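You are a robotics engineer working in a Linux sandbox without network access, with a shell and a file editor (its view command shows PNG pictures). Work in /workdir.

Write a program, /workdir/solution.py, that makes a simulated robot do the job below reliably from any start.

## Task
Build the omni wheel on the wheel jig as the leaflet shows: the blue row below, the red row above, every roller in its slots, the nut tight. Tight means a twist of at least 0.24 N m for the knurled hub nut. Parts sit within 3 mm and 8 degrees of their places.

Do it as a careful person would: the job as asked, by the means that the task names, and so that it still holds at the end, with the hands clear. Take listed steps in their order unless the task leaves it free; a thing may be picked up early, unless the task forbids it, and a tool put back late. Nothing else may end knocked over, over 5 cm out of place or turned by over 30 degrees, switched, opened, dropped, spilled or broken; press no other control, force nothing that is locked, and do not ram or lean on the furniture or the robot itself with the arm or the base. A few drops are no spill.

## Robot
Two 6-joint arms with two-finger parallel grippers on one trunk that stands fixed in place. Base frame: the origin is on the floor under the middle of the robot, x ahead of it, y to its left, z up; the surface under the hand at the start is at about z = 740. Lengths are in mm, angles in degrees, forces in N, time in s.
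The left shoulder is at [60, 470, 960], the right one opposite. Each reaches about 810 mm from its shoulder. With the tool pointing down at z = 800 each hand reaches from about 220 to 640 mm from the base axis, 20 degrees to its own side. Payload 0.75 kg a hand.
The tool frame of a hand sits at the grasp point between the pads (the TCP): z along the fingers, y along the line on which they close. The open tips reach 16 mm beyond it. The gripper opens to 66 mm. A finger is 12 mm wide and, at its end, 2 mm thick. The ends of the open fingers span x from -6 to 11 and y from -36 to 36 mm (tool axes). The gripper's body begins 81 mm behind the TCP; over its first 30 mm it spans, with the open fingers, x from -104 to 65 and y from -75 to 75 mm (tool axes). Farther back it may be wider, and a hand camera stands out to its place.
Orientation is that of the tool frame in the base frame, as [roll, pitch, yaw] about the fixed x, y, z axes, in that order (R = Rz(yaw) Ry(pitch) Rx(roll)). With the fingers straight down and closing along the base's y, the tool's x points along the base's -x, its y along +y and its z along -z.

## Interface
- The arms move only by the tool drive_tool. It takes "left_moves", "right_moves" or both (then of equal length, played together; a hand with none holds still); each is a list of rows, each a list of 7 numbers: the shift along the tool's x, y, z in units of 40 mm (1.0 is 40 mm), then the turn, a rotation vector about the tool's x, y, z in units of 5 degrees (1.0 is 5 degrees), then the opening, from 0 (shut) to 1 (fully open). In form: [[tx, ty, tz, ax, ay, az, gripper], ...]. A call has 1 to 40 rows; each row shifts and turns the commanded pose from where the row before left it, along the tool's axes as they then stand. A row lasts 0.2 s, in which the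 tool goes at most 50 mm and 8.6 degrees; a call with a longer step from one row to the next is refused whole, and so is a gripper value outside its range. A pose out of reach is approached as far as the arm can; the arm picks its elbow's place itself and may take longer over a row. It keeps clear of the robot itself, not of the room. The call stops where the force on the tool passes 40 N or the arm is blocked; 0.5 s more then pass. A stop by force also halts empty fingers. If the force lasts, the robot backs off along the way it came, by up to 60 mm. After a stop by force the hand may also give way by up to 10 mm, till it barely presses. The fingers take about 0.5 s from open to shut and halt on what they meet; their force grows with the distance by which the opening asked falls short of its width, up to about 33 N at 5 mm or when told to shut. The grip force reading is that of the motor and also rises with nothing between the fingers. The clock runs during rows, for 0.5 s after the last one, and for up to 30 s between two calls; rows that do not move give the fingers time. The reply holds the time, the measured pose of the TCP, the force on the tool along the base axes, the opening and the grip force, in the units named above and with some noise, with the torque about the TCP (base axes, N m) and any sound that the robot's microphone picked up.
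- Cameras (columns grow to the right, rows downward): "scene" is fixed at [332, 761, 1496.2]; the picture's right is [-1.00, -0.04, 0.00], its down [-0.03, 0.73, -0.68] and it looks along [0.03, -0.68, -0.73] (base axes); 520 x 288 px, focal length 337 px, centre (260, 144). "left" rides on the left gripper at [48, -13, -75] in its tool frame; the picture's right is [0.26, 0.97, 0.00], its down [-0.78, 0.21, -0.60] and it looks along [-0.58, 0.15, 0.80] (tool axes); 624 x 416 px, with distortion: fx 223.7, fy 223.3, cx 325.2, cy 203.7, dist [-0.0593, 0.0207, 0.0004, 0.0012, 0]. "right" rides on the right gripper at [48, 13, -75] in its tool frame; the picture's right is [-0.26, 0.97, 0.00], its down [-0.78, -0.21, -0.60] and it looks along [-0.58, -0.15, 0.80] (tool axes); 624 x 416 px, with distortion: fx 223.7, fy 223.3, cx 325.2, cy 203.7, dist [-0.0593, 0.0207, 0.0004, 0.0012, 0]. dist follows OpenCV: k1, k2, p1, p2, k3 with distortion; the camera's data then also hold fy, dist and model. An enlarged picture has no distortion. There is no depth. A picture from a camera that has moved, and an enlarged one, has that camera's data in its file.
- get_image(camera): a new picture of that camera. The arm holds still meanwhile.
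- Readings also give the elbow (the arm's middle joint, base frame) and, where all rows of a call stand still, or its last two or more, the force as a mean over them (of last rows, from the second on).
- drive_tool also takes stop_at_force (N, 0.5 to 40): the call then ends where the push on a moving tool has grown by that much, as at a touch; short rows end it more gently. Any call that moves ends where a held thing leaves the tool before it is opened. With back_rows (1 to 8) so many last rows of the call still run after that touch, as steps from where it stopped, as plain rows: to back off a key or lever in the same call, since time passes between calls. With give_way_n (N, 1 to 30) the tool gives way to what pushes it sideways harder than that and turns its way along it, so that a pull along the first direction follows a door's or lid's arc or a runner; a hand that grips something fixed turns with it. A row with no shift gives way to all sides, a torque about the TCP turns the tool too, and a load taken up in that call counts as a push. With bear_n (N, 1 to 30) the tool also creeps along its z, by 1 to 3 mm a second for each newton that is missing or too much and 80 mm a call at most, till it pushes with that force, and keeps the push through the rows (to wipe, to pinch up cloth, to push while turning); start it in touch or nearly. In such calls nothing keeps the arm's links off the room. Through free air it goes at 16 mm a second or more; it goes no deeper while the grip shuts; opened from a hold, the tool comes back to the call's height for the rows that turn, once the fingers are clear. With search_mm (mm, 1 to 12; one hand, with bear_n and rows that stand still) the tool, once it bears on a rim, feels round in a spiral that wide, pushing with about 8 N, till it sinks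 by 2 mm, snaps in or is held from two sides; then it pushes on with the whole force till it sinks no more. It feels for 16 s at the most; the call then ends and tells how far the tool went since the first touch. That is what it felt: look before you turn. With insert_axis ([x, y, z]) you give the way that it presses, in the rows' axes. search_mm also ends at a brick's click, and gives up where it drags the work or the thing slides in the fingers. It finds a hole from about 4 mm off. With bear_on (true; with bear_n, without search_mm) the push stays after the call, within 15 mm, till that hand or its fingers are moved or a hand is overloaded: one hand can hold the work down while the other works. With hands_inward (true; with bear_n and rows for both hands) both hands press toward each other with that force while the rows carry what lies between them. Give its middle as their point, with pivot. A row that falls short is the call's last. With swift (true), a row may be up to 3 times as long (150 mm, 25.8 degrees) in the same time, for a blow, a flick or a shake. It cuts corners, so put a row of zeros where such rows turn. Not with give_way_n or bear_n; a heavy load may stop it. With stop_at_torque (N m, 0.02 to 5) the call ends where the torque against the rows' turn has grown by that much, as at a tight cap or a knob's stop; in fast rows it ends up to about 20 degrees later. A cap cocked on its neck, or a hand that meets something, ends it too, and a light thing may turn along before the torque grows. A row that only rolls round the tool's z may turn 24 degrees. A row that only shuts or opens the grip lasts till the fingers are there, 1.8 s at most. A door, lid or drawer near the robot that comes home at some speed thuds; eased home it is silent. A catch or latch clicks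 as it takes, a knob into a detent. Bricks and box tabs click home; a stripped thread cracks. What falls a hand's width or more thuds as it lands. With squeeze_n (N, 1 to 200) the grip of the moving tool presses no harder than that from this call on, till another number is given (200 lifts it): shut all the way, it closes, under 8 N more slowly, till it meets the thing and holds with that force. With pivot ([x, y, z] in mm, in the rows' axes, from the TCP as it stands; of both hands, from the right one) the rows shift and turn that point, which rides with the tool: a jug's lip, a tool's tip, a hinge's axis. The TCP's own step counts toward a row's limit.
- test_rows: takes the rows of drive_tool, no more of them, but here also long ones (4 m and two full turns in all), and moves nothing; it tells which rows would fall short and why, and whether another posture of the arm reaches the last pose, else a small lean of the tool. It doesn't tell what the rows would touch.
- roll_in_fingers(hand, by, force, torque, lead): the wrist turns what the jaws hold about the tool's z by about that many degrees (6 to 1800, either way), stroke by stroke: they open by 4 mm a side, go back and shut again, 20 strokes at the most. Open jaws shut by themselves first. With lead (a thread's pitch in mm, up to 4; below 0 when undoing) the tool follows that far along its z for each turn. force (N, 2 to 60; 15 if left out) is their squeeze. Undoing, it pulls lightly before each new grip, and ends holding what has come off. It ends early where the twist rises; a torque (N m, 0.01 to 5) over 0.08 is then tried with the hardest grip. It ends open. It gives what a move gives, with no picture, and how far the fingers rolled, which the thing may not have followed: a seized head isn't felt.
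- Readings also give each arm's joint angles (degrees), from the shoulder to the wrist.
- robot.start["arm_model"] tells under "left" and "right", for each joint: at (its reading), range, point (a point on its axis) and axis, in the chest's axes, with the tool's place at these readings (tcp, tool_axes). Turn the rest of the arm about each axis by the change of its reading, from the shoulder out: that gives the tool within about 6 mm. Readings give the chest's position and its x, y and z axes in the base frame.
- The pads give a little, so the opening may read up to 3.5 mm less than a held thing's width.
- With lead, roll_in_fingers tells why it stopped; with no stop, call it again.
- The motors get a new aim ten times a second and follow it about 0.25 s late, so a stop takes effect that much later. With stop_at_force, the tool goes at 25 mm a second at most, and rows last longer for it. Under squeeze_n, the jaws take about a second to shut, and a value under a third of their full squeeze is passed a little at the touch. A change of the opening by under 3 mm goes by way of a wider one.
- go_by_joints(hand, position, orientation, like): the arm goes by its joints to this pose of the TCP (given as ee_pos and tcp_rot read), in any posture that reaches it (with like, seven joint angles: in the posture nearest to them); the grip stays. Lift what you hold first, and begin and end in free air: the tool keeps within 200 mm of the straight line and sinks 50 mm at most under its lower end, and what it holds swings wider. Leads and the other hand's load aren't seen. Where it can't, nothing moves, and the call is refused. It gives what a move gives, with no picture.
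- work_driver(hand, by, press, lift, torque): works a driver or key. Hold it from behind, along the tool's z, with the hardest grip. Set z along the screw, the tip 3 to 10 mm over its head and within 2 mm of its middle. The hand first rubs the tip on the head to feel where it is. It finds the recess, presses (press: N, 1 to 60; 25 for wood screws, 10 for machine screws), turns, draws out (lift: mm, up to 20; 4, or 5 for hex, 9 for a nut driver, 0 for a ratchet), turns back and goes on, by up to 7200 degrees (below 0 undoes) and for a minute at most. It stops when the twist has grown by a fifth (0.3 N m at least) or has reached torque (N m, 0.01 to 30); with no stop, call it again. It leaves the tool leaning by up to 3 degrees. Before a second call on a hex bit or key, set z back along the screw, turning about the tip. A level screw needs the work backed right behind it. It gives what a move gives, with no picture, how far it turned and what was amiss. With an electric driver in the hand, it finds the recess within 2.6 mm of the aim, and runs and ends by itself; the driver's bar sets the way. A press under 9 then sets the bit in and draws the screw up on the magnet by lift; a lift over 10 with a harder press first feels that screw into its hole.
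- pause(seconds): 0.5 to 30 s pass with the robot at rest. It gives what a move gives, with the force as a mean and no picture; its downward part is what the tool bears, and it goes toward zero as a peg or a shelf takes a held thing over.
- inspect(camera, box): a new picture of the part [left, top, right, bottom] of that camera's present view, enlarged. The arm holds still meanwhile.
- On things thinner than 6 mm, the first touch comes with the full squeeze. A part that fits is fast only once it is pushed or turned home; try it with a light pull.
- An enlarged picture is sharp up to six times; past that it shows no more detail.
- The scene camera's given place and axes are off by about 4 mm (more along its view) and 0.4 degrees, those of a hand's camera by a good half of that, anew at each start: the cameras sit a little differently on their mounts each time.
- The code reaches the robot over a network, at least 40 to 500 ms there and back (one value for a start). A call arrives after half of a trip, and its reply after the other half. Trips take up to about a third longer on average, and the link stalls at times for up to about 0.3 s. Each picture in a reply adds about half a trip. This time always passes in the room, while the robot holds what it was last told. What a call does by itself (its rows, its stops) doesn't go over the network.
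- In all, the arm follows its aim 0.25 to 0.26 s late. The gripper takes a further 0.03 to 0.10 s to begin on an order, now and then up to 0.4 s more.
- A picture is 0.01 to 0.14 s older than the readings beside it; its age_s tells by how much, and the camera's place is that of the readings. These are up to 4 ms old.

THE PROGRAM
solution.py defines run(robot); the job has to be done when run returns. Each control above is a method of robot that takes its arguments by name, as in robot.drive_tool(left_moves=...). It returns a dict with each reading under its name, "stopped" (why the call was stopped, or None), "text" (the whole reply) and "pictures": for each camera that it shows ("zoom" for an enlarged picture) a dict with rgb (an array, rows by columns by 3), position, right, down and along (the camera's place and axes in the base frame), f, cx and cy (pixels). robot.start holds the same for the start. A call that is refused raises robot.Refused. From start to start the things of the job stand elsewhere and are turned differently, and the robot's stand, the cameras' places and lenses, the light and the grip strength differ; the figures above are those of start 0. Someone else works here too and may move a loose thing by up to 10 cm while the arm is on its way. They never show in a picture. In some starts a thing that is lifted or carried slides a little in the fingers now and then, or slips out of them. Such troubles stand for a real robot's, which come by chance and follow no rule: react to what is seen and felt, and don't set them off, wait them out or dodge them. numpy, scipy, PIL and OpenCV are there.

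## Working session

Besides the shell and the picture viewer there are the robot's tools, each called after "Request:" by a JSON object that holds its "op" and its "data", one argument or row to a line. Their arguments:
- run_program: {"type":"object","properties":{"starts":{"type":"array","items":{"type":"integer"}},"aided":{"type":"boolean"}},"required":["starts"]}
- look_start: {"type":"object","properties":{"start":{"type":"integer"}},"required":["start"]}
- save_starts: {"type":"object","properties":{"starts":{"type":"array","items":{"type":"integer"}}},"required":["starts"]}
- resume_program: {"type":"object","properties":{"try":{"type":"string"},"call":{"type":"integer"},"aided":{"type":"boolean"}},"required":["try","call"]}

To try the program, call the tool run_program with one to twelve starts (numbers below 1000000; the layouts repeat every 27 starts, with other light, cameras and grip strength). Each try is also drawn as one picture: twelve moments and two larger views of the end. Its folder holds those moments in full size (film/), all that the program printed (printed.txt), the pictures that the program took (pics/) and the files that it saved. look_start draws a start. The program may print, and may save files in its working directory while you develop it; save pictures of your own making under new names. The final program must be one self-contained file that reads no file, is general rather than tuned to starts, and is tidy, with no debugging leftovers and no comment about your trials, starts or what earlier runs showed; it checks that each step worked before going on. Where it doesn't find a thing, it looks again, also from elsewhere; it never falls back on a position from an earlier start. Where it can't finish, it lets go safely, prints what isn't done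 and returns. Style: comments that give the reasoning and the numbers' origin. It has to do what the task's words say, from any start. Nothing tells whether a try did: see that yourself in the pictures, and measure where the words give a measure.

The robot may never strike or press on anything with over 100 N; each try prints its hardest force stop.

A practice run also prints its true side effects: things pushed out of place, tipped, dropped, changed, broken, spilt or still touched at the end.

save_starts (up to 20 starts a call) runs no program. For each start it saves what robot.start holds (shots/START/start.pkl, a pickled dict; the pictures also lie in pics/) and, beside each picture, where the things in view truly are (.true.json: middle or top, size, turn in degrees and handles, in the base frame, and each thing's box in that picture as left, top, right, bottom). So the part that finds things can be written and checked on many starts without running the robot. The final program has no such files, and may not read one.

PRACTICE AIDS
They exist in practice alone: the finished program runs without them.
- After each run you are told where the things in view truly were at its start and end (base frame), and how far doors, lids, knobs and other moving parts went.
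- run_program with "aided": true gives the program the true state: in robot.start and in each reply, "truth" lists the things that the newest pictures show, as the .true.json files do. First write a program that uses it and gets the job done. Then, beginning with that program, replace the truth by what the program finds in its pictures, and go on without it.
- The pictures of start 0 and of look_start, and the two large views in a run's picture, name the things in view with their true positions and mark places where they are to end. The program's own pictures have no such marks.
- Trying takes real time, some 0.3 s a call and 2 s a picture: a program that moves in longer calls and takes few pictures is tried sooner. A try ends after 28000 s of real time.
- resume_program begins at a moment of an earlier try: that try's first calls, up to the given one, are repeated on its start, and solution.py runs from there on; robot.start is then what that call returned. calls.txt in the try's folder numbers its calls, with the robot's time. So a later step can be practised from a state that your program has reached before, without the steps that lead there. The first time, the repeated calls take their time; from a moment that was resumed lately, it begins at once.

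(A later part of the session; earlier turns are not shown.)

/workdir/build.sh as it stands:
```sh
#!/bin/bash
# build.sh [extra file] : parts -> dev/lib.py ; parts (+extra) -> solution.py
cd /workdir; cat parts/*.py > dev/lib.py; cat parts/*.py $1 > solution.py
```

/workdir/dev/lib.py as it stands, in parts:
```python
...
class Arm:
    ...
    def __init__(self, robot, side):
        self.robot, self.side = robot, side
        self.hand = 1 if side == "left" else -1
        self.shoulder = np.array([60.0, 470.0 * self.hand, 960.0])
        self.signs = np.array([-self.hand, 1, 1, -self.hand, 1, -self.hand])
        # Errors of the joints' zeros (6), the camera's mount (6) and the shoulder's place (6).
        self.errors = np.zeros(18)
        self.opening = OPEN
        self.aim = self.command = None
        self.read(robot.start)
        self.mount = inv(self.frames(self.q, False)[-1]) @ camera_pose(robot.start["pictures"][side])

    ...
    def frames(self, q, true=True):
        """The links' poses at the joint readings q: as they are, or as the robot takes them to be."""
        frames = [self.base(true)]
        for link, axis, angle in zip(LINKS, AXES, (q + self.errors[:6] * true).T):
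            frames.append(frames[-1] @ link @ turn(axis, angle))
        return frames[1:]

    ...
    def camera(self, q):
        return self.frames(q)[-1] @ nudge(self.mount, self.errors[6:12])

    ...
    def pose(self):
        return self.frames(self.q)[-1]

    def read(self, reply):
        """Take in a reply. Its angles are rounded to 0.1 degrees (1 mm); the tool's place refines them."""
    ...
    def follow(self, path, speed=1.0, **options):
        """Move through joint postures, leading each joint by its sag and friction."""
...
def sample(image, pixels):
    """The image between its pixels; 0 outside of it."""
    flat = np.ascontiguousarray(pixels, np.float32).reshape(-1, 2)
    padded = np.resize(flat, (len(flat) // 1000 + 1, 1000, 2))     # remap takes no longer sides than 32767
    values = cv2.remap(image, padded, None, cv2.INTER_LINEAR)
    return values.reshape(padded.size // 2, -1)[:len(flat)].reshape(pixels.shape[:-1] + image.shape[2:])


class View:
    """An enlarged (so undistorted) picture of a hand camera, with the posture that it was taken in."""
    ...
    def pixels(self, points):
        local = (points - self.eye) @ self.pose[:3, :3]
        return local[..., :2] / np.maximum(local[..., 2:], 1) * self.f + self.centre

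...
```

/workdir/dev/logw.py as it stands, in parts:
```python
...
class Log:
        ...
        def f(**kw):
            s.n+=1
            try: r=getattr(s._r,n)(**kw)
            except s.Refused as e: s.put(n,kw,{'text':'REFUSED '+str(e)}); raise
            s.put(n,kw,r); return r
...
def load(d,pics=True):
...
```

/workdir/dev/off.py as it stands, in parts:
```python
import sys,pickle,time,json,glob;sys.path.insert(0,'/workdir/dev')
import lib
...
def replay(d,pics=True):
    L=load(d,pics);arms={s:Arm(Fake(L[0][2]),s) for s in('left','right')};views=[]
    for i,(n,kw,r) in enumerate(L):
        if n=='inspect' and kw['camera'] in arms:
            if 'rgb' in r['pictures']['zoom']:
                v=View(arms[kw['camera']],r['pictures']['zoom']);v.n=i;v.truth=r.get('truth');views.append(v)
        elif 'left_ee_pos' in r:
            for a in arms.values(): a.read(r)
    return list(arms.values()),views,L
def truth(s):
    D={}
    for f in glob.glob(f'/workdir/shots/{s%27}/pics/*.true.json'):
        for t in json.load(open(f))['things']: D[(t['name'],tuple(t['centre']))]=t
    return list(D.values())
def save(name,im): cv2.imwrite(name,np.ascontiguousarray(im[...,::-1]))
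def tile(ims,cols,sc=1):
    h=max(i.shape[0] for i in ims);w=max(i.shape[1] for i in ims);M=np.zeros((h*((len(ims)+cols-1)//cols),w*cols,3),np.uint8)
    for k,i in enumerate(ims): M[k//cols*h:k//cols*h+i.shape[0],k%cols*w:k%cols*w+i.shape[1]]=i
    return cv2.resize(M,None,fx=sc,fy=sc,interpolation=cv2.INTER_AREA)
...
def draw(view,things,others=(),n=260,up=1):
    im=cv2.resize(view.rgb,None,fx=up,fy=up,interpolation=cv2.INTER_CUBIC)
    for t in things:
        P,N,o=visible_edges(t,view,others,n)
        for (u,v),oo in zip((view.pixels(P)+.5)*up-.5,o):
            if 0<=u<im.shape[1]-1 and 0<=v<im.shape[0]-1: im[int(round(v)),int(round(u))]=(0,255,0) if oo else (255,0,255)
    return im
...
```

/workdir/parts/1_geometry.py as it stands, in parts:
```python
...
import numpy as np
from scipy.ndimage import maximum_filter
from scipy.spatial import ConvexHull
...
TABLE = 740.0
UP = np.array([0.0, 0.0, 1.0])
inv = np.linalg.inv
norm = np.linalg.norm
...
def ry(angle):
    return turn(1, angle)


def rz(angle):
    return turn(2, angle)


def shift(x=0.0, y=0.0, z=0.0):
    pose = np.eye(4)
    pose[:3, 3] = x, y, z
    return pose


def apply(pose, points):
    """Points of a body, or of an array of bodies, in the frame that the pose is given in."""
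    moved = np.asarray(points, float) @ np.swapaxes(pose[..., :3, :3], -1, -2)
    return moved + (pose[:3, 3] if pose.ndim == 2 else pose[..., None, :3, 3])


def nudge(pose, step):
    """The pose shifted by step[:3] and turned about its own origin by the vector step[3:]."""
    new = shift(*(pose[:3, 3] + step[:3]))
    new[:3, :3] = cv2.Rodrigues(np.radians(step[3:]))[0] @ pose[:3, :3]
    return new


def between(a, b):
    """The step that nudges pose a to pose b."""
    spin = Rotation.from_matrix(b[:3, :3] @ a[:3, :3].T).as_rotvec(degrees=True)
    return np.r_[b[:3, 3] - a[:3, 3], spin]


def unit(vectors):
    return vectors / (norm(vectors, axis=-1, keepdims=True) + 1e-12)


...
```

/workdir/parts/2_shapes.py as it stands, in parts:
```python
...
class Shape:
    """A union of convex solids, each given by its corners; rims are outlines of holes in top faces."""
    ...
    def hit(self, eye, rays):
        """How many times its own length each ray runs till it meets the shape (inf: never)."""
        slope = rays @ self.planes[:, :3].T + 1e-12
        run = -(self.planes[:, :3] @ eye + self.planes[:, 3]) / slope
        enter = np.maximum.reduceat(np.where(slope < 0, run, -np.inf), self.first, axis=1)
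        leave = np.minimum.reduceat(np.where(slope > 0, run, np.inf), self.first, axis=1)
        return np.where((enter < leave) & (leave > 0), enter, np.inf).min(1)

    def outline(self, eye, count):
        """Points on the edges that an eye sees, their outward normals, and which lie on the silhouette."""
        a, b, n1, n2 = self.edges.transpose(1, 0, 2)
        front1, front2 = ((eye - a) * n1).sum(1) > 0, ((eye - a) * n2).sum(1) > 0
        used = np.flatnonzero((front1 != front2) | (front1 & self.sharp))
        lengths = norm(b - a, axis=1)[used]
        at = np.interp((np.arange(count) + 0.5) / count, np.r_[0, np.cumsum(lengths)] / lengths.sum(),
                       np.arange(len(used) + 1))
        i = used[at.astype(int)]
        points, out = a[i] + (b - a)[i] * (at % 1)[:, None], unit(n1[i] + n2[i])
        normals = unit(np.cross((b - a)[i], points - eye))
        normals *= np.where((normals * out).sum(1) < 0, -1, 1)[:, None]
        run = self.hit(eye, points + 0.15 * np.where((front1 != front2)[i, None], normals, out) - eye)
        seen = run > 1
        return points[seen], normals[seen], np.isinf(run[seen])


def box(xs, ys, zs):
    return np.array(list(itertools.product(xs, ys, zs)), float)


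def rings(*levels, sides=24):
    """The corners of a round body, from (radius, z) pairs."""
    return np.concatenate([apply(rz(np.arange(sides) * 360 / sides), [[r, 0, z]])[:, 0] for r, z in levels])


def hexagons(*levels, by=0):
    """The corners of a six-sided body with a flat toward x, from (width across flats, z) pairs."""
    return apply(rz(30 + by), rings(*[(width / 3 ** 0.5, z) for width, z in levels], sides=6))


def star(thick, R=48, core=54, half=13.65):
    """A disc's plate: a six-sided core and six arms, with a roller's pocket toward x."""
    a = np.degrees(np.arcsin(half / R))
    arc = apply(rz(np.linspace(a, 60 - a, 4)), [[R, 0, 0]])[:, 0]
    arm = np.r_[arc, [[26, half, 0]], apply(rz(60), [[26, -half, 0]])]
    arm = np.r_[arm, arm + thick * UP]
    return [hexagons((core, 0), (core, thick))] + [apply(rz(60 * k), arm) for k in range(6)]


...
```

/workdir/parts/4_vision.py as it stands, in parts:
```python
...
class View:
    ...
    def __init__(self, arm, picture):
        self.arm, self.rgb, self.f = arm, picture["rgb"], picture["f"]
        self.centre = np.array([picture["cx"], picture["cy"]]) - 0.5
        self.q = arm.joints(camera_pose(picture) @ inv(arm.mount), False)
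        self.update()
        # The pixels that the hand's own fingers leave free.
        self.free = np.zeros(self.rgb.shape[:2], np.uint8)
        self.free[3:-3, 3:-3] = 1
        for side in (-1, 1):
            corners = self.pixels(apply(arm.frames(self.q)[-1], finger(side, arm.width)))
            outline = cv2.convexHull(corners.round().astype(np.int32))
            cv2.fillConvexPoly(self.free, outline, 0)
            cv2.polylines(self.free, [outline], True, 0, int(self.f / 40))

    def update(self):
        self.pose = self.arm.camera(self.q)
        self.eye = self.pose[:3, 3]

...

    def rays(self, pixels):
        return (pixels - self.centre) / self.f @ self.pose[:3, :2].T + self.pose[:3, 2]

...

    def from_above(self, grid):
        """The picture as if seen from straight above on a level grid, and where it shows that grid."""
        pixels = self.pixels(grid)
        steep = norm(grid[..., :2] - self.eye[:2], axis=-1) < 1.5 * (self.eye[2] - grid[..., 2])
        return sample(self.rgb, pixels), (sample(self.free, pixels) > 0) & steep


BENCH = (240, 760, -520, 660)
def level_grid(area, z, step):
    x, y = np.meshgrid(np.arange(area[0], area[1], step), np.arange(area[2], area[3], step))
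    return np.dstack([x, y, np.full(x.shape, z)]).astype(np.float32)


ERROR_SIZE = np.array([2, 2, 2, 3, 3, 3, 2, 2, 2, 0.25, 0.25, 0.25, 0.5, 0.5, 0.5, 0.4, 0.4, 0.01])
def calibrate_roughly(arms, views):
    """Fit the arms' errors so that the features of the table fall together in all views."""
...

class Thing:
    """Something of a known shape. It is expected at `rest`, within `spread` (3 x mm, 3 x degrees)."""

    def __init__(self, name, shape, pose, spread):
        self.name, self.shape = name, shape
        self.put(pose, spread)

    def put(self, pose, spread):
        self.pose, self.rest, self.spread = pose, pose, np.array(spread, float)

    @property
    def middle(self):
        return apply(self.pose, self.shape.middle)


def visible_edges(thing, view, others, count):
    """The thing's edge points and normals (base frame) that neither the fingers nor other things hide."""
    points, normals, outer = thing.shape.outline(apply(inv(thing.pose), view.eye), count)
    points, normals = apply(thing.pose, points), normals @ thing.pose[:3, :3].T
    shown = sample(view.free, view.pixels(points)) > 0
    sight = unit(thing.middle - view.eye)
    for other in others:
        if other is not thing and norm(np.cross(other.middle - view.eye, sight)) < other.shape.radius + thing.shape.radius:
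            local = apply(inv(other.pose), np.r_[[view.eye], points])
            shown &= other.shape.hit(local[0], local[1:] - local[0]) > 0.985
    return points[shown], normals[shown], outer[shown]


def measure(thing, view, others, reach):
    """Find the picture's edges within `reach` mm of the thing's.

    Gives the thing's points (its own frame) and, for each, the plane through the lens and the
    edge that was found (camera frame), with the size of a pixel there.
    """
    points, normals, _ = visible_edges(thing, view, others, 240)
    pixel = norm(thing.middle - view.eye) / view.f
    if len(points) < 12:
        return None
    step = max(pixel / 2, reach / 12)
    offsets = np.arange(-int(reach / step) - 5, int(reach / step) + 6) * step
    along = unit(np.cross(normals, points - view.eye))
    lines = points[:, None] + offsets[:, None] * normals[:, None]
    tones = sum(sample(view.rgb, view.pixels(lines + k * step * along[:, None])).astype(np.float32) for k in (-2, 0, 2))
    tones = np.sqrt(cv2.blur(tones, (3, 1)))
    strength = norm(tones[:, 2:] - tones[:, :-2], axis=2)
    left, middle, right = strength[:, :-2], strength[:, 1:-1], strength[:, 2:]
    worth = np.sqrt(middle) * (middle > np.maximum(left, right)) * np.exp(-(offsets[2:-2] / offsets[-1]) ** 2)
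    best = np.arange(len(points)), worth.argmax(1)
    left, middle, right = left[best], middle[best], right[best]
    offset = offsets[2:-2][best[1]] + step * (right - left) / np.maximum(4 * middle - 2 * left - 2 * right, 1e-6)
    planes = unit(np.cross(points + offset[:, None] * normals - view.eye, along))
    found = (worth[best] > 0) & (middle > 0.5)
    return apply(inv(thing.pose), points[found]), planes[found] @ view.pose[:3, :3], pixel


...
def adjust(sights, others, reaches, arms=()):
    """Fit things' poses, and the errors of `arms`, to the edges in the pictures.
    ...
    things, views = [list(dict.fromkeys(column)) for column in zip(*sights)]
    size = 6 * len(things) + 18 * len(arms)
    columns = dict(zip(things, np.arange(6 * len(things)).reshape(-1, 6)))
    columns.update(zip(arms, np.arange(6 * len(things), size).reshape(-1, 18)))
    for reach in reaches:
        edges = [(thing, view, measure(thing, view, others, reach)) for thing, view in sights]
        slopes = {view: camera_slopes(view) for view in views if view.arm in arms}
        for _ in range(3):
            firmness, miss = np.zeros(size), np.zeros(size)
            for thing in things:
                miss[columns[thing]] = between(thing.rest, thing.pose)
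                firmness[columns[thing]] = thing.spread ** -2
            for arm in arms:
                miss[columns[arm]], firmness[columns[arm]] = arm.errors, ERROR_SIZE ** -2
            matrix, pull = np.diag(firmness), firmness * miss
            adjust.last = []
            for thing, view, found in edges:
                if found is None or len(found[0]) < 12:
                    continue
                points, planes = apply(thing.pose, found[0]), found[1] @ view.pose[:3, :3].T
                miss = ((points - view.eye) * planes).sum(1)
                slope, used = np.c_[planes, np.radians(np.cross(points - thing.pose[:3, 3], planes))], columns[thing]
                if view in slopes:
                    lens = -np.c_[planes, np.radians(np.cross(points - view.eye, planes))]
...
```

View /tmp/m1.png

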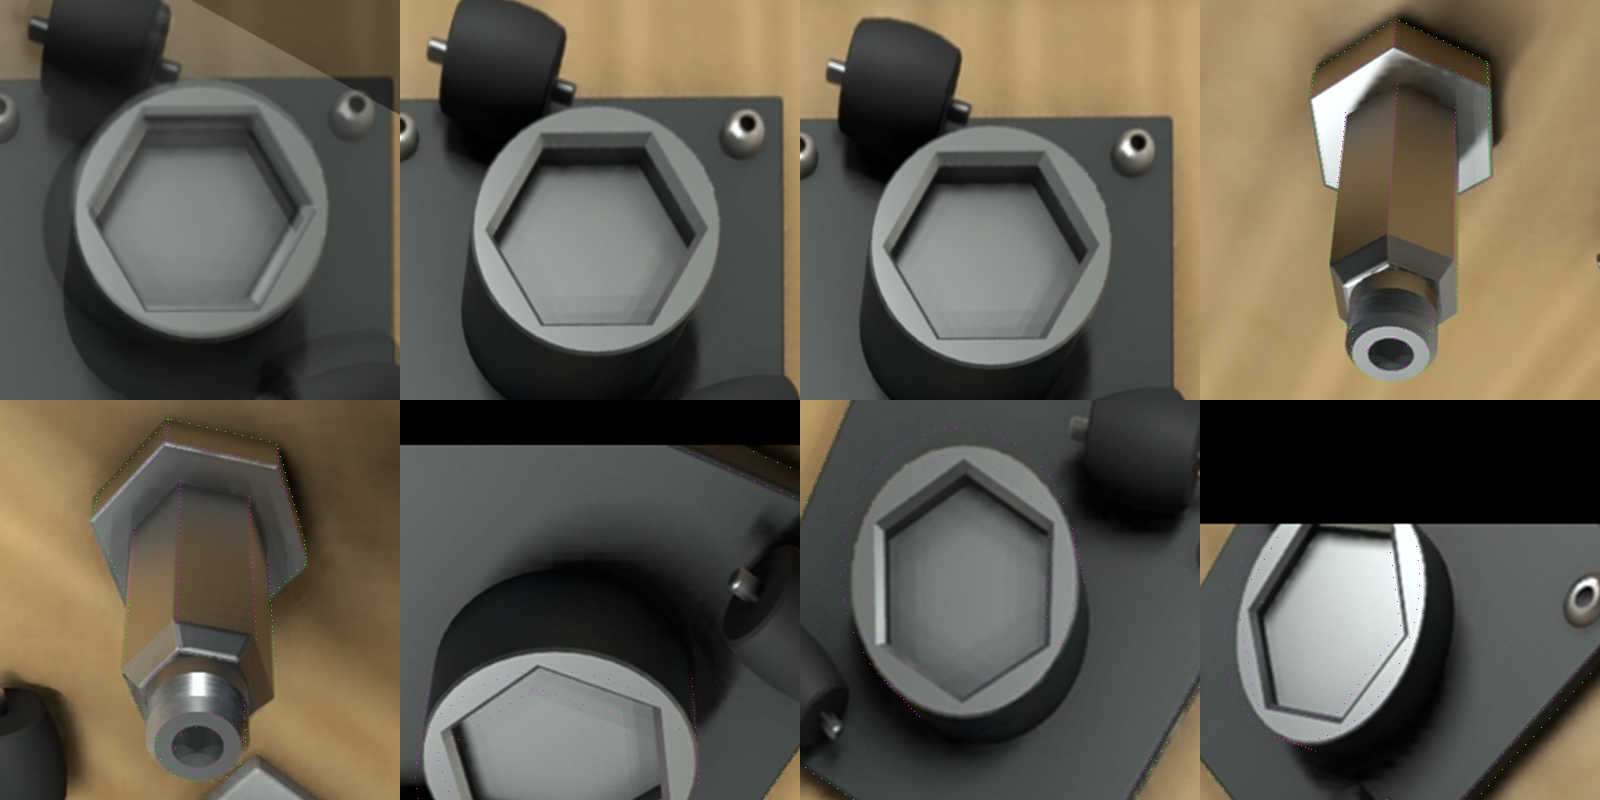

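```bash
cd /workdir && rm -f /tmp/m1.png; cat > /tmp/f.py <<'E'
import sys;sys.path.insert(0,'/workdir/dev')
from dims import *
arms,views,L=replay('runs/014_start1',False)
arms[0].errors=np.array([0.83,0.1,0.24,-3.5,-1.05,1.44,0.71,1.14,2.15,-0.22,-0.18,-0.01,0,0.61,0.56,-0.1,-0.37,0]);arms[1].errors=np.array([-0.07,-0.19,0.36,-1.34,0.79,-3.07,3.65,-0.87,-2.44,-0.01,-0.11,0,0,-0.61,0.33,-0.51,-0.34,0])
V=[]
for i,(n,kw,r) in enumerate(pickle.load(open(f'runs/008_start1/log.pkl','rb'))):
    if n=='inspect':
        v=View(arms[kw['camera']=='right'],r['pictures']['zoom']);v.st=[(a.pose,a.width) for a in arms];V.append(v)
    elif 'left_ee_pos' in r:
        for a in arms:a.read(r)
def plane(v,T,kind,c,ext=(-60,60,-90,30),st=.25):
    a,b=np.meshgrid(np.arange(ext[0],ext[1],st),np.arange(ext[2],ext[3],st));P=np.dstack([a,a*0+c,b] if kind=='xz' else [a*0+c,a,b])
    im=sample(v.rgb,v.pixels(apply(T,P)));im=(255*(im/255.)**.55).astype(np.uint8)
    for m in(a,b): im[(np.abs(m%10)<1e-6)&((a+b)%1<.3)]=(0,255,0);im[(np.abs(m)<1e-6)&((a+b)%1<.6)]=(255,0,0)
    return im
if __name__=='__main__':
  for k,v in enumerate(V): print(k,v.arm.side,round(v.f),v.st[0][1],v.st[1][1],apply(inv(v.st[1][0]),v.eye).round(),end=' | ')
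  ims=[]
  for k in(1,7): T,w=V[k].st[1];ims.append(plane(V[k],T,'xz',np.sign(apply(inv(T),V[k].eye)[1])*(w/2+2)))
  for k in(4,10): T,w=V[k].st[1];ims.append(plane(V[k],T,'yz',0))
  T,w=V[2].st[1];ims.append(plane(V[2],T,'xz',0,(-120,120,-210,30),.5));T,w=V[5].st[1];ims.append(plane(V[5],T,'yz',0,(-120,120,-210,30),.5))
  save('/tmp/m1.png',tile(ims,3))
E
OMP_NUM_THREADS=1 python3 /tmp/f.py
```

```text
0 left 214 66.1 23.1 [-45. 280. -95.] | 1 left 944 66.1 23.1 [-45. 280. -95.] | 2 left 412 66.1 23.1 [-45. 280. -95.] | 3 left 214 66.1 23.1 [-279.  -43.  -96.] | 4 left 946 66.1 23.1 [-279.  -43.  -97.] | 5 left 414 66.1 23.1 [-279.  -43.  -97.] | 6 left 214 66.1 65.8 [-45. 278. -98.] | 7 left 948 66.1 65.8 [-45. 278. -98.] | 8 left 414 66.1 65.8 [-46. 278. -98.] | 9 left 214 66.1 0.0 [278.  45. -99.] | 10 left 948 66.1 0.0 [278.  45. -99.] | 11 left 416 66.1 0.0 [278.  45. -99.] | 12 left 214 66.1 66.4 [278.  43. -99.] | 13 left 561 66.1 66.4 [278.  44. -99.] | 14 right 214 66.1 66.4 [ 52.  12. -77.] | 15 right 561 66.1 66.4 [ 52.  12. -77.] | 16 left 214 45.9 45.8 [ 278.   44. -100.] | 17 left 561 45.9 45.8 [ 278.   44. -100.] | 18 right 214 45.9 45.8 [ 52.  12. -77.] | 19 right 561 45.9 45.8 [ 52.  12. -77.] | 20 left 214 22.7 22.9 [ 278.   44. -101.] | 21 left 561 22.7 22.9 [ 278.   44. -101.] | 22 right 214 22.7 22.9 [ 52.  12. -77.] | 23 right 561 22.7 22.9 [ 52.  12. -77.] | 24 left 214 0.0 0.0 [ 278.   44. -101.] | 25 left 561 0.0 0.0 [ 278.   44. -101.] | 26 right 214 0.0 0.0 [ 52.  12. -77.] | 27 right 561 0.0 0.0 [ 52.  12. -77.] | 
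```

View /tmp/m1.png

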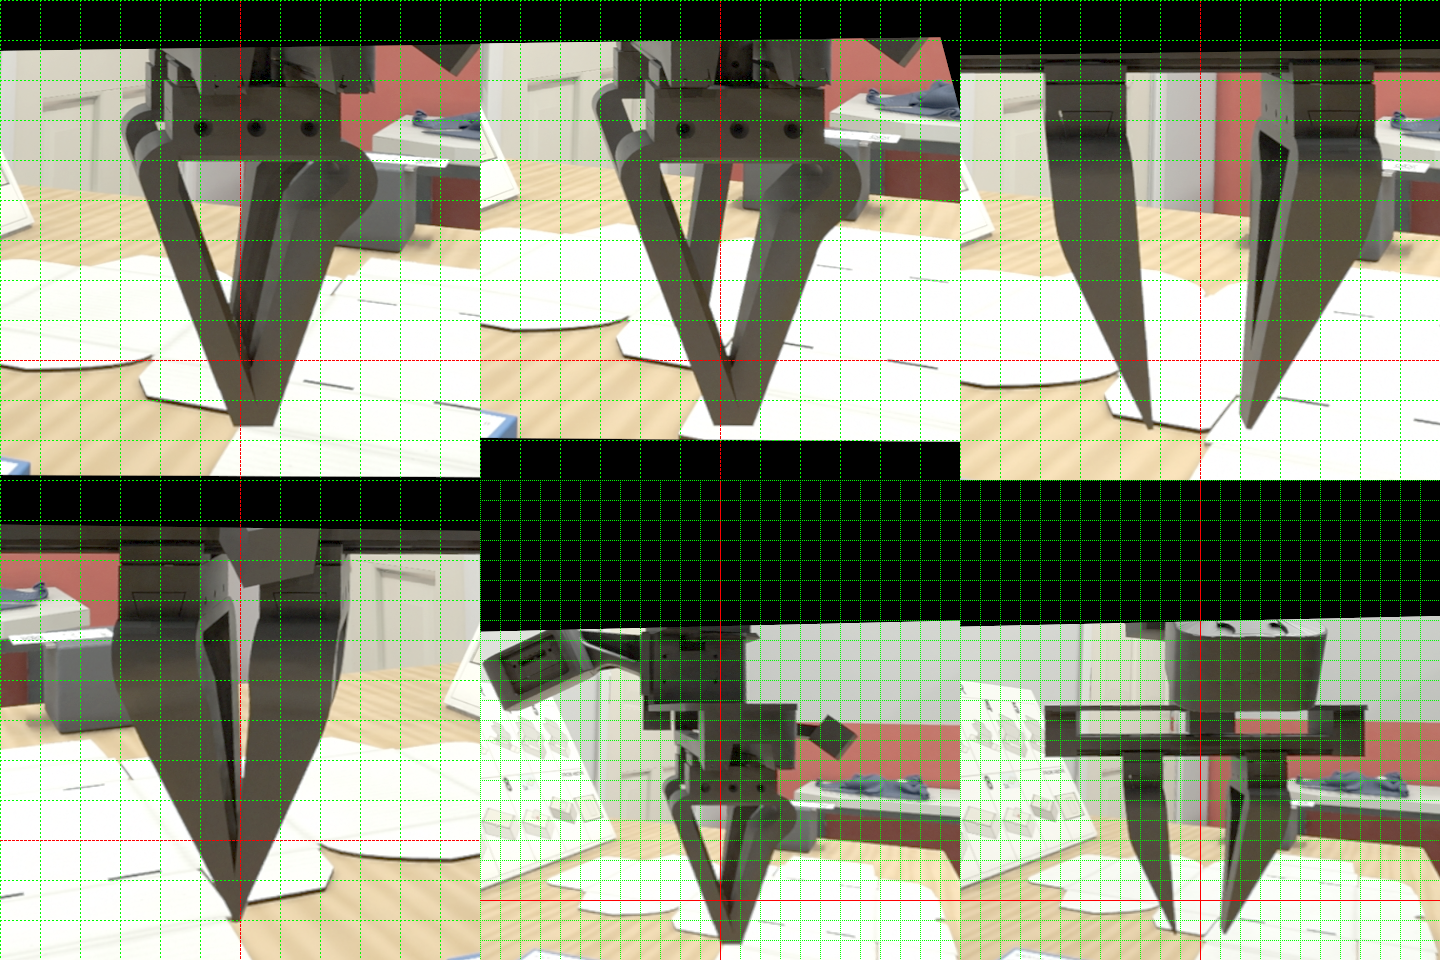

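```bash
cd /workdir
python3 - <<'E'
s=open('/workdir/parts/2_shapes.py').read()
s=s[:s.index('def star(')]
s=s.replace('''        """Points on the edges that an eye sees, their outward normals, and which lie on the silhouette."""''','''        """Points on the edges that an eye sees, and their outward normals across the line of sight."""''')
s=s.replace('''        run = self.hit(eye, points + 0.15 * np.where((front1 != front2)[i, None], normals, out) - eye)
        seen = run > 1
        return points[seen], normals[seen], np.isinf(run[seen])''','''        seen = self.hit(eye, points + 0.15 * np.where((front1 != front2)[i, None], normals, out) - eye) > 1
        return points[seen], normals[seen]''')
s+='''def star(thick):
    """A disc's plate: a six-sided core and six arms out to 48 mm, with a roller's pocket toward x."""
    arc = apply(rz(np.linspace(16.5, 43.5, 4)), [[48, 0, 0]])[:, 0]
    arm = np.r_[arc, [[26, 13.65, 0]], apply(rz(60), [[26, -13.65, 0]])]
    arm = np.r_[arm, arm + thick * UP]
    return [hexagons((54, 0), (54, thick))] + [apply(rz(60 * k), arm) for k in range(6)]


# The sizes were measured in enlarged pictures. A frame lies in the middle of the thing's foot;
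# a roller's lies in its centre, with x along the pins. The red discs' holes are turned by 30 degrees.
SHAPES = {
    "jig": Shape([box((-52, 52), (-52, 52), (0, 10)), rings((26, 5), (26, 34), sides=36)],
                 [hexagons((40, 34), by=30)]),
    "tray": Shape([box((-90, 90), (-96, 96), (0, 8))]),
    "board": Shape([box((-90, 90), (-90, 90), (0, 5))]
                   + [rings((r, 1), (r, top)) + post for post in box((-63, 63), (-63, 63), (0,))
                      for r, top in ((19, 13), (9, 21))]),
    "stand": Shape([box((-20, 20), (-20, 20), (0, 5)), rings((12, 1), (12, 14)), rings((7, 1), (7, 18))]),
    "hub": Shape([hexagons((35.7, 0), (35.7, 9)), hexagons((22, 1), (22, 56.3), (17.5, 59)),
                  rings((7, 50), (7, 65)), rings((7.9, 63), (7.9, 70.7), (6.7, 72))],
                 [rings((4, 72)), rings((6.7, 72))]),
    "blue disc": Shape(star(10), [hexagons((22.8, 10))]),
    "red disc": Shape(star(10), [hexagons((22.8, 10), by=30)]),
    "blue cover": Shape(star(4.8) + [rings((19, 1), (19, 15))], [hexagons((22.6, 15))]),
    "red cover": Shape(star(4.8) + [rings((19, 1), (19, 15))], [hexagons((22.6, 15), by=30)]),
    "washer": Shape([rings((18, 0), (18, 4), sides=36)], [rings((8.9, 4))]),
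    "nut": Shape([rings((16.7, 0), (16.7, 12.3), sides=36)], [rings((8.9, 12.3))]),
    "roller": Shape([apply(ry(90), rings((9, -11.8), (10.5, -6), (11.1, 0), (10.5, 6), (9, 11.8), sides=20)),
                     apply(ry(90), rings((2, -17.3), (2, 17.3), sides=10))]),
}
FIXTURES = ("jig", "tray", "board", "stand")

# A finger's cross-sections from the tip back: z, x from and to, y from and to beyond the opening.
FINGER = np.array([(16.5, -2.5, 8, 0, 1.5), (-30, -19, 25, 4, 26), (-48, -27, 35, 5, 29), (-72, -24, 38, 5, 29)])


def finger(side, width, sections):
    corners = np.concatenate([box((x0, x1), (y0, y1), (z,)) for z, x0, x1, y0, y1 in sections])
    return (corners + [0, width / 2, 0]) * [1, side, 1]
'''
open('/workdir/parts/2_shapes.py','w').write(s)

v=open('/workdir/parts/4_vision.py').read()
v=v.replace('''        for side in (-1, 1):
            corners = self.pixels(apply(arm.frames(self.q)[-1], finger(side, arm.width)))''','''        self.fields = {}
        for side, first in itertools.product((-1, 1), (0, 1)):
            corners = self.pixels(apply(self.tool, finger(side, arm.width, FINGER[first:first + 2])))''')
v=v.replace("int(self.f / 40))","int(self.f / 40) + 2)")
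v=v.replace('''        self.pose = self.arm.camera(self.q)
''','''        self.tool, self.pose = self.arm.frames(self.q)[-1], self.arm.camera(self.q)
''')
a=v.index("    def rays(self");b=v.index("    def from_above")
v=v[:a]+'''    def edge_field(self, blur):
        """The direction of the edge at each pixel as a vector of twice its angle; clear edges reach length 1."""
        if blur not in self.fields:
            tones = cv2.GaussianBlur(np.sqrt(self.rgb.astype(np.float32)), (0, 0), 0.5 * blur)
            dx, dy = [cv2.Sobel(tones, -1, *order, scale=(1 + blur) / 8) for order in ((1, 0), (0, 1))]
            xx, yy, xy = [cv2.transform(product, np.ones((1, 3))) for product in (dx * dx, dy * dy, dx * dy)]
            self.fields = {blur: (np.dstack([xx - yy, 2 * xy]) / (xx + yy + 0.8)[..., None] * 1000).astype(np.int16)}
        return self.fields[blur]

'''+v[b:]
v=v.replace("points, normals, outer = thing","points, normals = thing").replace("normals[shown], outer[shown]","normals[shown]").replace("points, normals, _ = visible","points, normals = visible")
a=v.index("class Thing");b=v.index("def visible_edges")
v=v[:a]+'''class Thing:
    """A part or a fixture, with its pose as last seen."""

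    def __init__(self, name, pose):
        self.name, self.shape, self.pose = name, SHAPES[name], pose
        self.mounted = False
        self.expect(20, 3, 10)

    def expect(self, across, upward, tilt, pose=None):
        """Tell the next fit how far the thing may be from this pose: in mm, mm and degrees."""
        self.expected = self.pose = self.pose if pose is None else pose
        axis = self.pose[:3, 0 if self.name == "roller" else 2]
        self.firmness = np.diag(np.array([across, across, upward, tilt, tilt, 10.0]) ** -2)
        if self.name in ("roller", "washer", "nut"):
            self.firmness[3:, 3:] += 10 * np.outer(axis, axis)      # no picture shows a round part's spin

    @property
    def middle(self):
        return apply(self.pose, self.shape.middle)

    def gap(self, points):
        return self.shape.gap(apply(inv(self.pose), points))


'''+v[b:]
v=v.replace('''            firmness, miss = np.zeros(size), np.zeros(size)
            for thing in things:
                miss[columns[thing]] = between(thing.rest, thing.pose)
                firmness[columns[thing]] = thing.spread ** -2
            for arm in arms:
                miss[columns[arm]], firmness[columns[arm]] = arm.errors, ERROR_SIZE ** -2
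            matrix, pull = np.diag(firmness), firmness * miss
''','''            matrix = block_diag(*[thing.firmness for thing in things], *[np.diag(ERROR_SIZE ** -2)] * len(arms))
            pull = matrix @ np.concatenate([between(thing.expected, thing.pose) for thing in things]
                                           + [arm.errors for arm in arms])
''')
v+='''

def agreement(thing, views, others, shifts=np.zeros((1, 3))):
    """The share of the thing's outline that lies on like-turned edges in the views, for each of its shifts."""
    total, count = np.zeros(len(shifts)), 10
    for view in views:
        points, normals = visible_edges(thing, view, others, int(40 + 1.5 * thing.shape.radius))
        if len(points):
            along = unit(np.cross(normals, points - view.eye))
            dx, dy = unit(view.pixels(points + along) - view.pixels(points)).T
            blur = 2 ** round(np.log2(max(view.f / norm(thing.middle - view.eye), 1)))
            field = sample(view.edge_field(blur), view.pixels(points + shifts[:, None]))
            total += (field[..., 0] @ (dy * dy - dx * dx) - field[..., 1] @ (2 * dx * dy)) / 1000
            count += len(points)
    return total / count


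def best_views(views, point, count):
    """The views that show a point largest and from highest above."""
    showing = [view for view in views if sample(view.free, view.pixels(point + box((-9, 9), (-9, 9), (0,)))).all()]
    return sorted(showing, key=lambda view: norm(point - view.eye) ** 3 / view.f / (view.eye[2] - point[2]) ** 2)[:count]


def seek(thing, views, others, span, rises, turns):
    """Try the thing in each of these turns at all places within `span` mm; keep the best and give its agreement."""
    steps = np.linspace(-span, span, 2 * int(span / 1.6) + 1)
    shifts, origin, trials = box(steps, steps, rises), thing.pose, []
    for spin in turns:
        thing.pose = nudge(origin, np.r_[0.0, 0, 0, spin])
        scores = agreement(thing, views, others, shifts)
        trials.append((scores.max(), shift(*shifts[scores.argmax()]) @ thing.pose))
    score, thing.pose = max(trials, key=lambda trial: trial[0])
    return score


def ground(things, place):
    """The height of the table, or of the fixture on it, at a place."""
    heights = [TABLE]
    for thing in things:
        if thing.name in FIXTURES:
            above = apply(inv(thing.pose), [*place[:2], TABLE + 100])
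            heights.append(TABLE + 100 - thing.shape.hit(above, -UP[None])[0])
    return max(heights)


class Overview:
    """The table from above: the median of several views, so that glints and tall things fade."""

    def __init__(self, views, area=BENCH):
        self.views, self.grid = views, level_grid(area, TABLE + 12, 2.0)
        images, shown = map(np.array, zip(*[view.from_above(self.grid) for view in views]))
        images[~shown] = 255
        middle = np.maximum(shown.sum(0) - 1, 0) // 2
        self.rgb = np.take_along_axis(np.sort(images, 0), middle[None, ..., None], 0)[0].astype(np.float32)
        self.shown = shown.any(0)
        # Most of the picture is table top; colours count relative to it, whatever the light.
        tones = np.log((self.rgb + 8) / (np.median(self.rgb[self.shown], 0) + 8)) * self.shown[..., None]
        self.light, self.red, self.blue = tones.max(2), tones[..., 0] - tones[..., 1], tones[..., 2] - tones[..., 0]
        self.odd = np.clip(np.abs(self.blue) * 2 + np.abs(self.red) * 2 + np.abs(tones[..., 1]), 0, 1)

    def likely_places(self, name):
        """Where a thing of this name may lie, going by colour and size."""
        def share(mask, across):
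            disc = cv2.getStructuringElement(cv2.MORPH_ELLIPSE, (across // 2 | 1,) * 2).astype(np.float32)
            return cv2.filter2D(mask.astype(np.float32), -1, disc / disc.sum(), borderType=cv2.BORDER_CONSTANT)

        blue, red = self.blue > 1.2, self.red > 0.4
        dark = (self.light < -0.2) & ~blue & ~red
        if name == "roller":
            cue, spacing, count = share(dark * np.minimum(-self.light, 1), 18) - 0.3, 13, 90
        elif name == "jig":
            cue, spacing, count = share(dark, 110) - share(dark, 180), 40, 3
        elif name in ("tray", "board"):
            grey = (self.blue > 0.35) & ~dark | red
            cue, spacing, count = share(grey, 200) - share(grey, 280), 60, 5
        elif name in ("hub", "washer", "nut"):
            cue, spacing, count = np.abs(share(self.odd, 38) - share(self.odd, 62)) * (share(dark, 18) < 0.8) - 0.02, 16, 60
        else:
            cue, spacing, count = share(blue if "blue" in name else red, 70) - 0.3, 50, 3
        places = []
        while cue.max() > 0 and len(places) < count:
            row, column = np.unravel_index(cue.argmax(), cue.shape)
            places.append(self.grid[row, column].astype(float))
            cv2.circle(cue, (int(column), int(row)), spacing // 2, 0, -1)
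        return places


# For each kind: how far to search round a likely place (mm), its symmetry and the step of the turns (degrees).
SEARCH = {"jig": (10, 180, 4), "tray": (24, 180, 3), "board": (24, 90, 3), "hub": (10, 60, 10), "disc": (7, 60, 5),
          "cover": (7, 60, 5), "washer": (10, 1, 1), "nut": (10, 1, 1), "roller": (7, 180, 15)}


def lies_flat(thing, others):
    """Whether the thing is on the bare table, too far from anything to lean on it."""
    foot = np.array([[*thing.pose[:2, 3], TABLE + 3]])
    return all(other.gap(foot)[0] > min(thing.shape.radius, 50) for other in others if other.name in FIXTURES)


def find(name, overview, others, count=1):
    """The things of this name that the overview's pictures show, apart from the known ones; the best first."""
    span, symmetry, step = SEARCH[name.split()[-1]]
    trials, found = [], []
    for place in overview.likely_places(name):
        thing = Thing(name, shift(*place[:2], TABLE + (11 if name == "roller" else 0)))
        if any(other.gap(place[None] + 2 * UP)[0] < 0 for other in others if other.name not in ("board", "stand")):
            continue
        rises = {0} if name in FIXTURES else {0, min(round(ground(others, place) - TABLE), 13)}
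        rises |= {14} if name == "washer" else {6, 13} if " " in name else set()
        views = best_views(overview.views, thing.middle, 12 if name in FIXTURES else 6)
        if views:
            score = seek(thing, views, (), span, sorted(rises), box([0], [0], np.arange(0, symmetry, step)))
            trials.append((score, thing))
    trials = sorted(trials, key=lambda trial: -trial[0])[:2 * count + 3]
    for _, thing in trials:
        views = best_views(overview.views, thing.middle, 10)
        if name in FIXTURES or name != "washer" and lies_flat(thing, others):
            thing.expect(20, 1.5, 1)
        else:
            seek(thing, views, others, 3.3, (-4, -2, 0, 2, 4), box((-7, 0, 7), (-7, 0, 7), [0]))
            thing.expect(20, 4, 8)
        adjust([(thing, view) for view in views], others, (3, 2, 1.5))
        thing.score = agreement(thing, views, others)[0]
    find.all = sorted([round(thing.score, 2) for _, thing in trials])[::-1]
    for thing in sorted([thing for _, thing in trials], key=lambda thing: -thing.score):
        if all(norm(thing.middle - other.middle) > 19 for other in found):
            found.append(thing)
    find.next = found[count].score if len(found) > count else 0
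    return found[:count]
'''
open('/workdir/parts/4_vision.py','w').write(v)
g=open('/workdir/parts/1_geometry.py').read().replace("from scipy.ndimage import maximum_filter","from scipy.linalg import block_diag");open('/workdir/parts/1_geometry.py','w').write(g)
o=open('/workdir/dev/off.py').read().replace("P,N,o=visible_edges(t,view,others,n)","P,N=visible_edges(t,view,others,n);o=[1]*len(P)");open('/workdir/dev/off.py','w').write(o)
E
./build.sh; cat > dev/t_find.py <<'E'
import sys;sys.path.insert(0,'/workdir/dev')
from off import *
ims=[]
for d in sys.argv[1:]:
    s=int(d.split('start')[-1]);arms,views,L=replay(d);views=views[:48];t0=time.time()
    calibrate_roughly(arms,views[::2]);ov=Overview(views);th=[];txt=''
    for n in ('jig','tray','board','blue disc','red disc','blue cover','red cover','hub','washer','nut','roller'):
        t=time.time();f=find(n,ov,th,12 if n=='roller' else 1);th+=f
        txt+=' %s %s/%.2f'%(n[0]+n.split()[-1][:3],','.join('%.2f'%x.score for x in f[-3:]),find.next)+('(%.0fs)'%(time.time()-t) if time.time()-t>2 else '')
    TR=truth(s);P=np.array([t['centre'] for t in TR]);nm=lambda n:n.replace('slotted ','').replace('cover disc','cover').replace('hexagon ','').replace('rubber ','')
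    Q=np.array([min([x.middle for x in th if x.name==nm(t['name'])]+[np.zeros(3)],key=lambda m:norm(m-t['centre'])) for t in TR])
    A,_=cv2.estimateAffinePartial2D(P[:,:2].copy(),Q[:,:2].copy(),method=cv2.LMEDS);P[:,:2]=np.c_[P[:,:2],np.ones(len(P))]@A.T;e=Q-P
    print(s,'%.0fs'%(time.time()-t0),txt,'\n    dz %.1f'%np.median(e[:,2]),[(t['name'],t['centre'],x.round(1).tolist()) for t,x in zip(TR,e) if norm(x)>4])
    im=ov.rgb.astype(np.uint8).copy()
    for x in th:
        for S in x.shape.solids: cv2.polylines(im,[cv2.convexHull(((apply(x.pose,S)[:,:2]-[BENCH[0],BENCH[2]])/2).round().astype(np.int32))],True,(0,255,0) if x.name!='nut' else(255,0,255))
    ims.append(im[::-1])
save('/tmp/m1.png',tile(ims,6))
E
rm -f /tmp/m1.png; export OMP_NUM_THREADS=1; python3 dev/t_find.py runs/014_start{0,1,2,3} & python3 dev/t_find.py runs/014_start{4,5,8,14}; wait
```

```text
4 49s  jjig 0.43/0.14(2s) ttra 0.47/0.38(22s) bboa 0.35/0.25(9s) bdis 0.36/0.34 rdis 0.28/0.18 bcov 0.34/0.13 rcov 0.37/0.12 hhub 0.40/0.19(2s) wwas 0.45/0.42 nnut 0.53/0.37 rrol 0.22,0.18,0.18/0.15(4s) 
    dz -2.1 [('blue slotted disc', [446.0, 76.0, 758.0], [-32.5, 213.9, -14.4]), ('rubber roller', [586.0, -47.0, 751.0], [-4.6, -3.6, 0.0]), ('rubber roller', [406.0, -51.0, 751.0], [-1.1, -11.8, 1.3]), ('red slotted disc', [572.0, 73.0, 758.0], [21.8, 185.3, -15.6]), ('rubber roller', [473.0, -93.0, 761.0], [-1.7, -62.3, -5.3]), ('rubber roller', [408.0, -4.0, 751.0], [-2.7, -58.6, 1.3])]
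5 49s  jjig 0.33/0.14 ttra 0.56/0.43(22s) bboa 0.35/0.27(10s) bdis 0.38/0.00 rdis 0.31/0.30 bcov /0.00 rcov 0.39/0.04 hhub 0.49/0.15(2s) wwas 0.56/0.37 nnut 0.51/0.38 rrol 0.23,0.23,0.22/0.21(4s) 
    dz -2.0 [('blue cover disc', [345.0, 268.0, 748.0], [-338.3, -272.2, -748.0]), ('rubber roller', [551.0, -71.0, 761.0], [-21.3, -52.2, -11.6]), ('rubber roller', [386.0, -25.0, 751.0], [21.3, -77.1, -2.0]), ('rubber roller', [618.0, -114.0, 751.0], [-88.8, -9.6, -1.6])]
8 48s  jjig 0.32/0.09 ttra 0.51/0.25(22s) bboa 0.26/0.25(9s) bdis 0.34/0.29 rdis 0.31/0.28 bcov 0.40/0.23 rcov 0.35/0.12 hhub 0.19/0.19(2s) wwas 0.43/0.42 nnut 0.42/0.30 rrol 0.23,0.20,0.20/0.18(5s) 
    dz -1.5 [('hexagon hub', [464.0, 41.0, 776.0], [-10.2, -299.1, 0.9]), ('blue slotted disc', [483.0, 245.0, 758.0], [-74.6, 138.4, -13.9]), ('rubber roller', [602.0, 67.0, 761.0], [-133.0, -87.7, -4.6]), ('rubber roller', [383.0, 132.0, 751.0], [86.1, -155.1, 5.4]), ('rubber roller', [601.0, 121.0, 761.0], [-132.5, -141.9, -4.6]), ('rubber roller', [678.0, -167.0, 751.0], [-119.2, -5.9, 6.6]), ('rubber roller', [464.0, 144.0, 751.0], [4.7, -166.4, 5.4])]
14 46s  jjig 0.47/0.16 ttra 0.42/0.28(21s) bboa 0.30/0.17(9s) bdis 0.36/0.33 rdis 0.34/0.21 bcov 0.32/0.00 rcov 0.26/0.07 hhub 0.34/0.15(2s) wwas 0.47/0.43 nnut 0.50/0.27 rrol 0.24,0.18,0.16/0.00(4s) 
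    dz -1.1 [('rubber roller', [420.0, -51.0, 759.0], [37.8, -91.4, -8.9]), ('rubber roller', [327.0, 28.0, 751.0], [-0.2, -156.7, -1.2]), ('rubber roller', [470.0, 50.0, 759.0], [169.3, -1.3, -9.1]), ('rubber roller', [397.0, -156.0, 751.0], [60.6, 13.4, -0.9]), ('rubber roller', [465.0, 109.0, 751.0], [-33.3, 125.0, -1.3])]
0 54s  jjig 0.41/0.16(2s) ttra 0.53/0.39(26s) bboa 0.30/0.26(10s) bdis 0.35/0.32 rdis 0.30/0.24 bcov 0.39/0.24 rcov 0.36/0.21 hhub 0.37/0.14(2s) wwas 0.40/0.40 nnut 0.41/0.34 rrol 0.23,0.22,0.22/0.21(5s) 
    dz -1.0 [('blue slotted disc', [404.0, 200.0, 758.0], [34.0, 175.3, -11.2]), ('rubber roller', [442.0, -306.0, 751.0], [149.0, 0.7, -1.0]), ('rubber roller', [531.0, -40.0, 751.0], [85.7, -6.0, -0.4]), ('red slotted disc', [530.0, 194.0, 758.0], [62.6, 183.2, -15.1]), ('rubber roller', [616.0, -158.0, 751.0], [-0.3, 111.6, -0.4])]
1 51s  jjig 0.41/0.19 ttra 0.45/0.31(23s) bboa 0.26/0.19(10s) bdis 0.33/0.27 rdis 0.30/0.26 bcov 0.33/0.00 rcov 0.40/0.21 hhub 0.38/0.15(2s) wwas 0.38/0.36 nnut 0.49/0.36 rrol 0.29,0.27,0.26/0.00(5s) 
    dz 0.4 [('rubber roller', [608.0, 158.0, 751.0], [-168.1, 38.6, 0.7]), ('red slotted disc', [545.0, 289.0, 758.0], [68.2, 189.2, -15.7]), ('rubber roller', [516.0, 8.0, 759.0], [103.3, -82.4, -6.4]), ('rubber roller', [407.0, 39.0, 759.0], [34.1, 156.3, -7.3]), ('rubber roller', [492.0, 99.0, 761.0], [-51.5, 96.8, -9.3]), ('rubber roller', [612.0, 91.0, 751.0], [6.6, -164.8, 1.6]), ('rubber roller', [543.0, 181.0, 761.0], [-103.2, 15.1, -9.3])]
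2 50s  jjig 0.47/0.19 ttra 0.58/0.32(24s) bboa 0.36/0.22(10s) bdis 0.35/0.33 rdis 0.37/0.28 bcov 0.38/0.26 rcov 0.43/0.22 hhub 0.33/0.17(2s) wwas 0.54/0.42 nnut 0.62/0.45 rrol 0.30,0.29,0.26/0.22(4s) 
    dz 0.4 [('rubber roller', [416.0, 120.0, 751.0], [-121.4, 42.9, 0.2]), ('rubber roller', [627.0, 109.0, 751.0], [-5.8, -91.9, 2.0]), ('red slotted disc', [515.0, 287.0, 758.0], [66.0, 157.9, -13.5]), ('rubber roller', [495.0, 28.0, 761.0], [126.2, -11.2, -8.0]), ('rubber roller', [472.0, 95.0, 761.0], [149.1, -78.1, -8.0])]
3 51s  jjig 0.26/0.20 ttra 0.50/0.37(23s) bboa 0.31/0.26(10s) bdis 0.40/0.16 rdis 0.36/0.29 bcov 0.16/0.00 rcov 0.42/0.23 hhub 0.36/0.15(3s) wwas 0.42/0.40 nnut 0.36/0.34 rrol 0.18,0.18,0.17/0.17(5s) 
    dz -3.9 [('blue cover disc', [331.0, 323.0, 748.0], [-6.4, -0.3, 6.7]), ('rubber roller', [492.0, 7.0, 761.0], [51.6, -12.2, -5.0]), ('rubber roller', [640.0, -249.0, 751.0], [-0.1, -0.3, -4.9]), ('rubber roller', [450.0, -295.0, 751.0], [-37.3, 91.9, 4.1]), ('rubber roller', [543.0, -5.0, 761.0], [0.5, 0.1, -5.0]), ('red slotted disc', [561.0, 191.0, 758.0], [-57.7, 190.3, -19.5]), ('red cover disc', [502.0, 381.0, 751.0], [1.0, 0.2, -4.8]), ('rubber roller', [609.0, -107.0, 751.0], [1.8, 53.8, -4.9]), ('rubber roller', [611.0, -53.0, 751.0], [-0.4, -0.3, -4.9])]
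```

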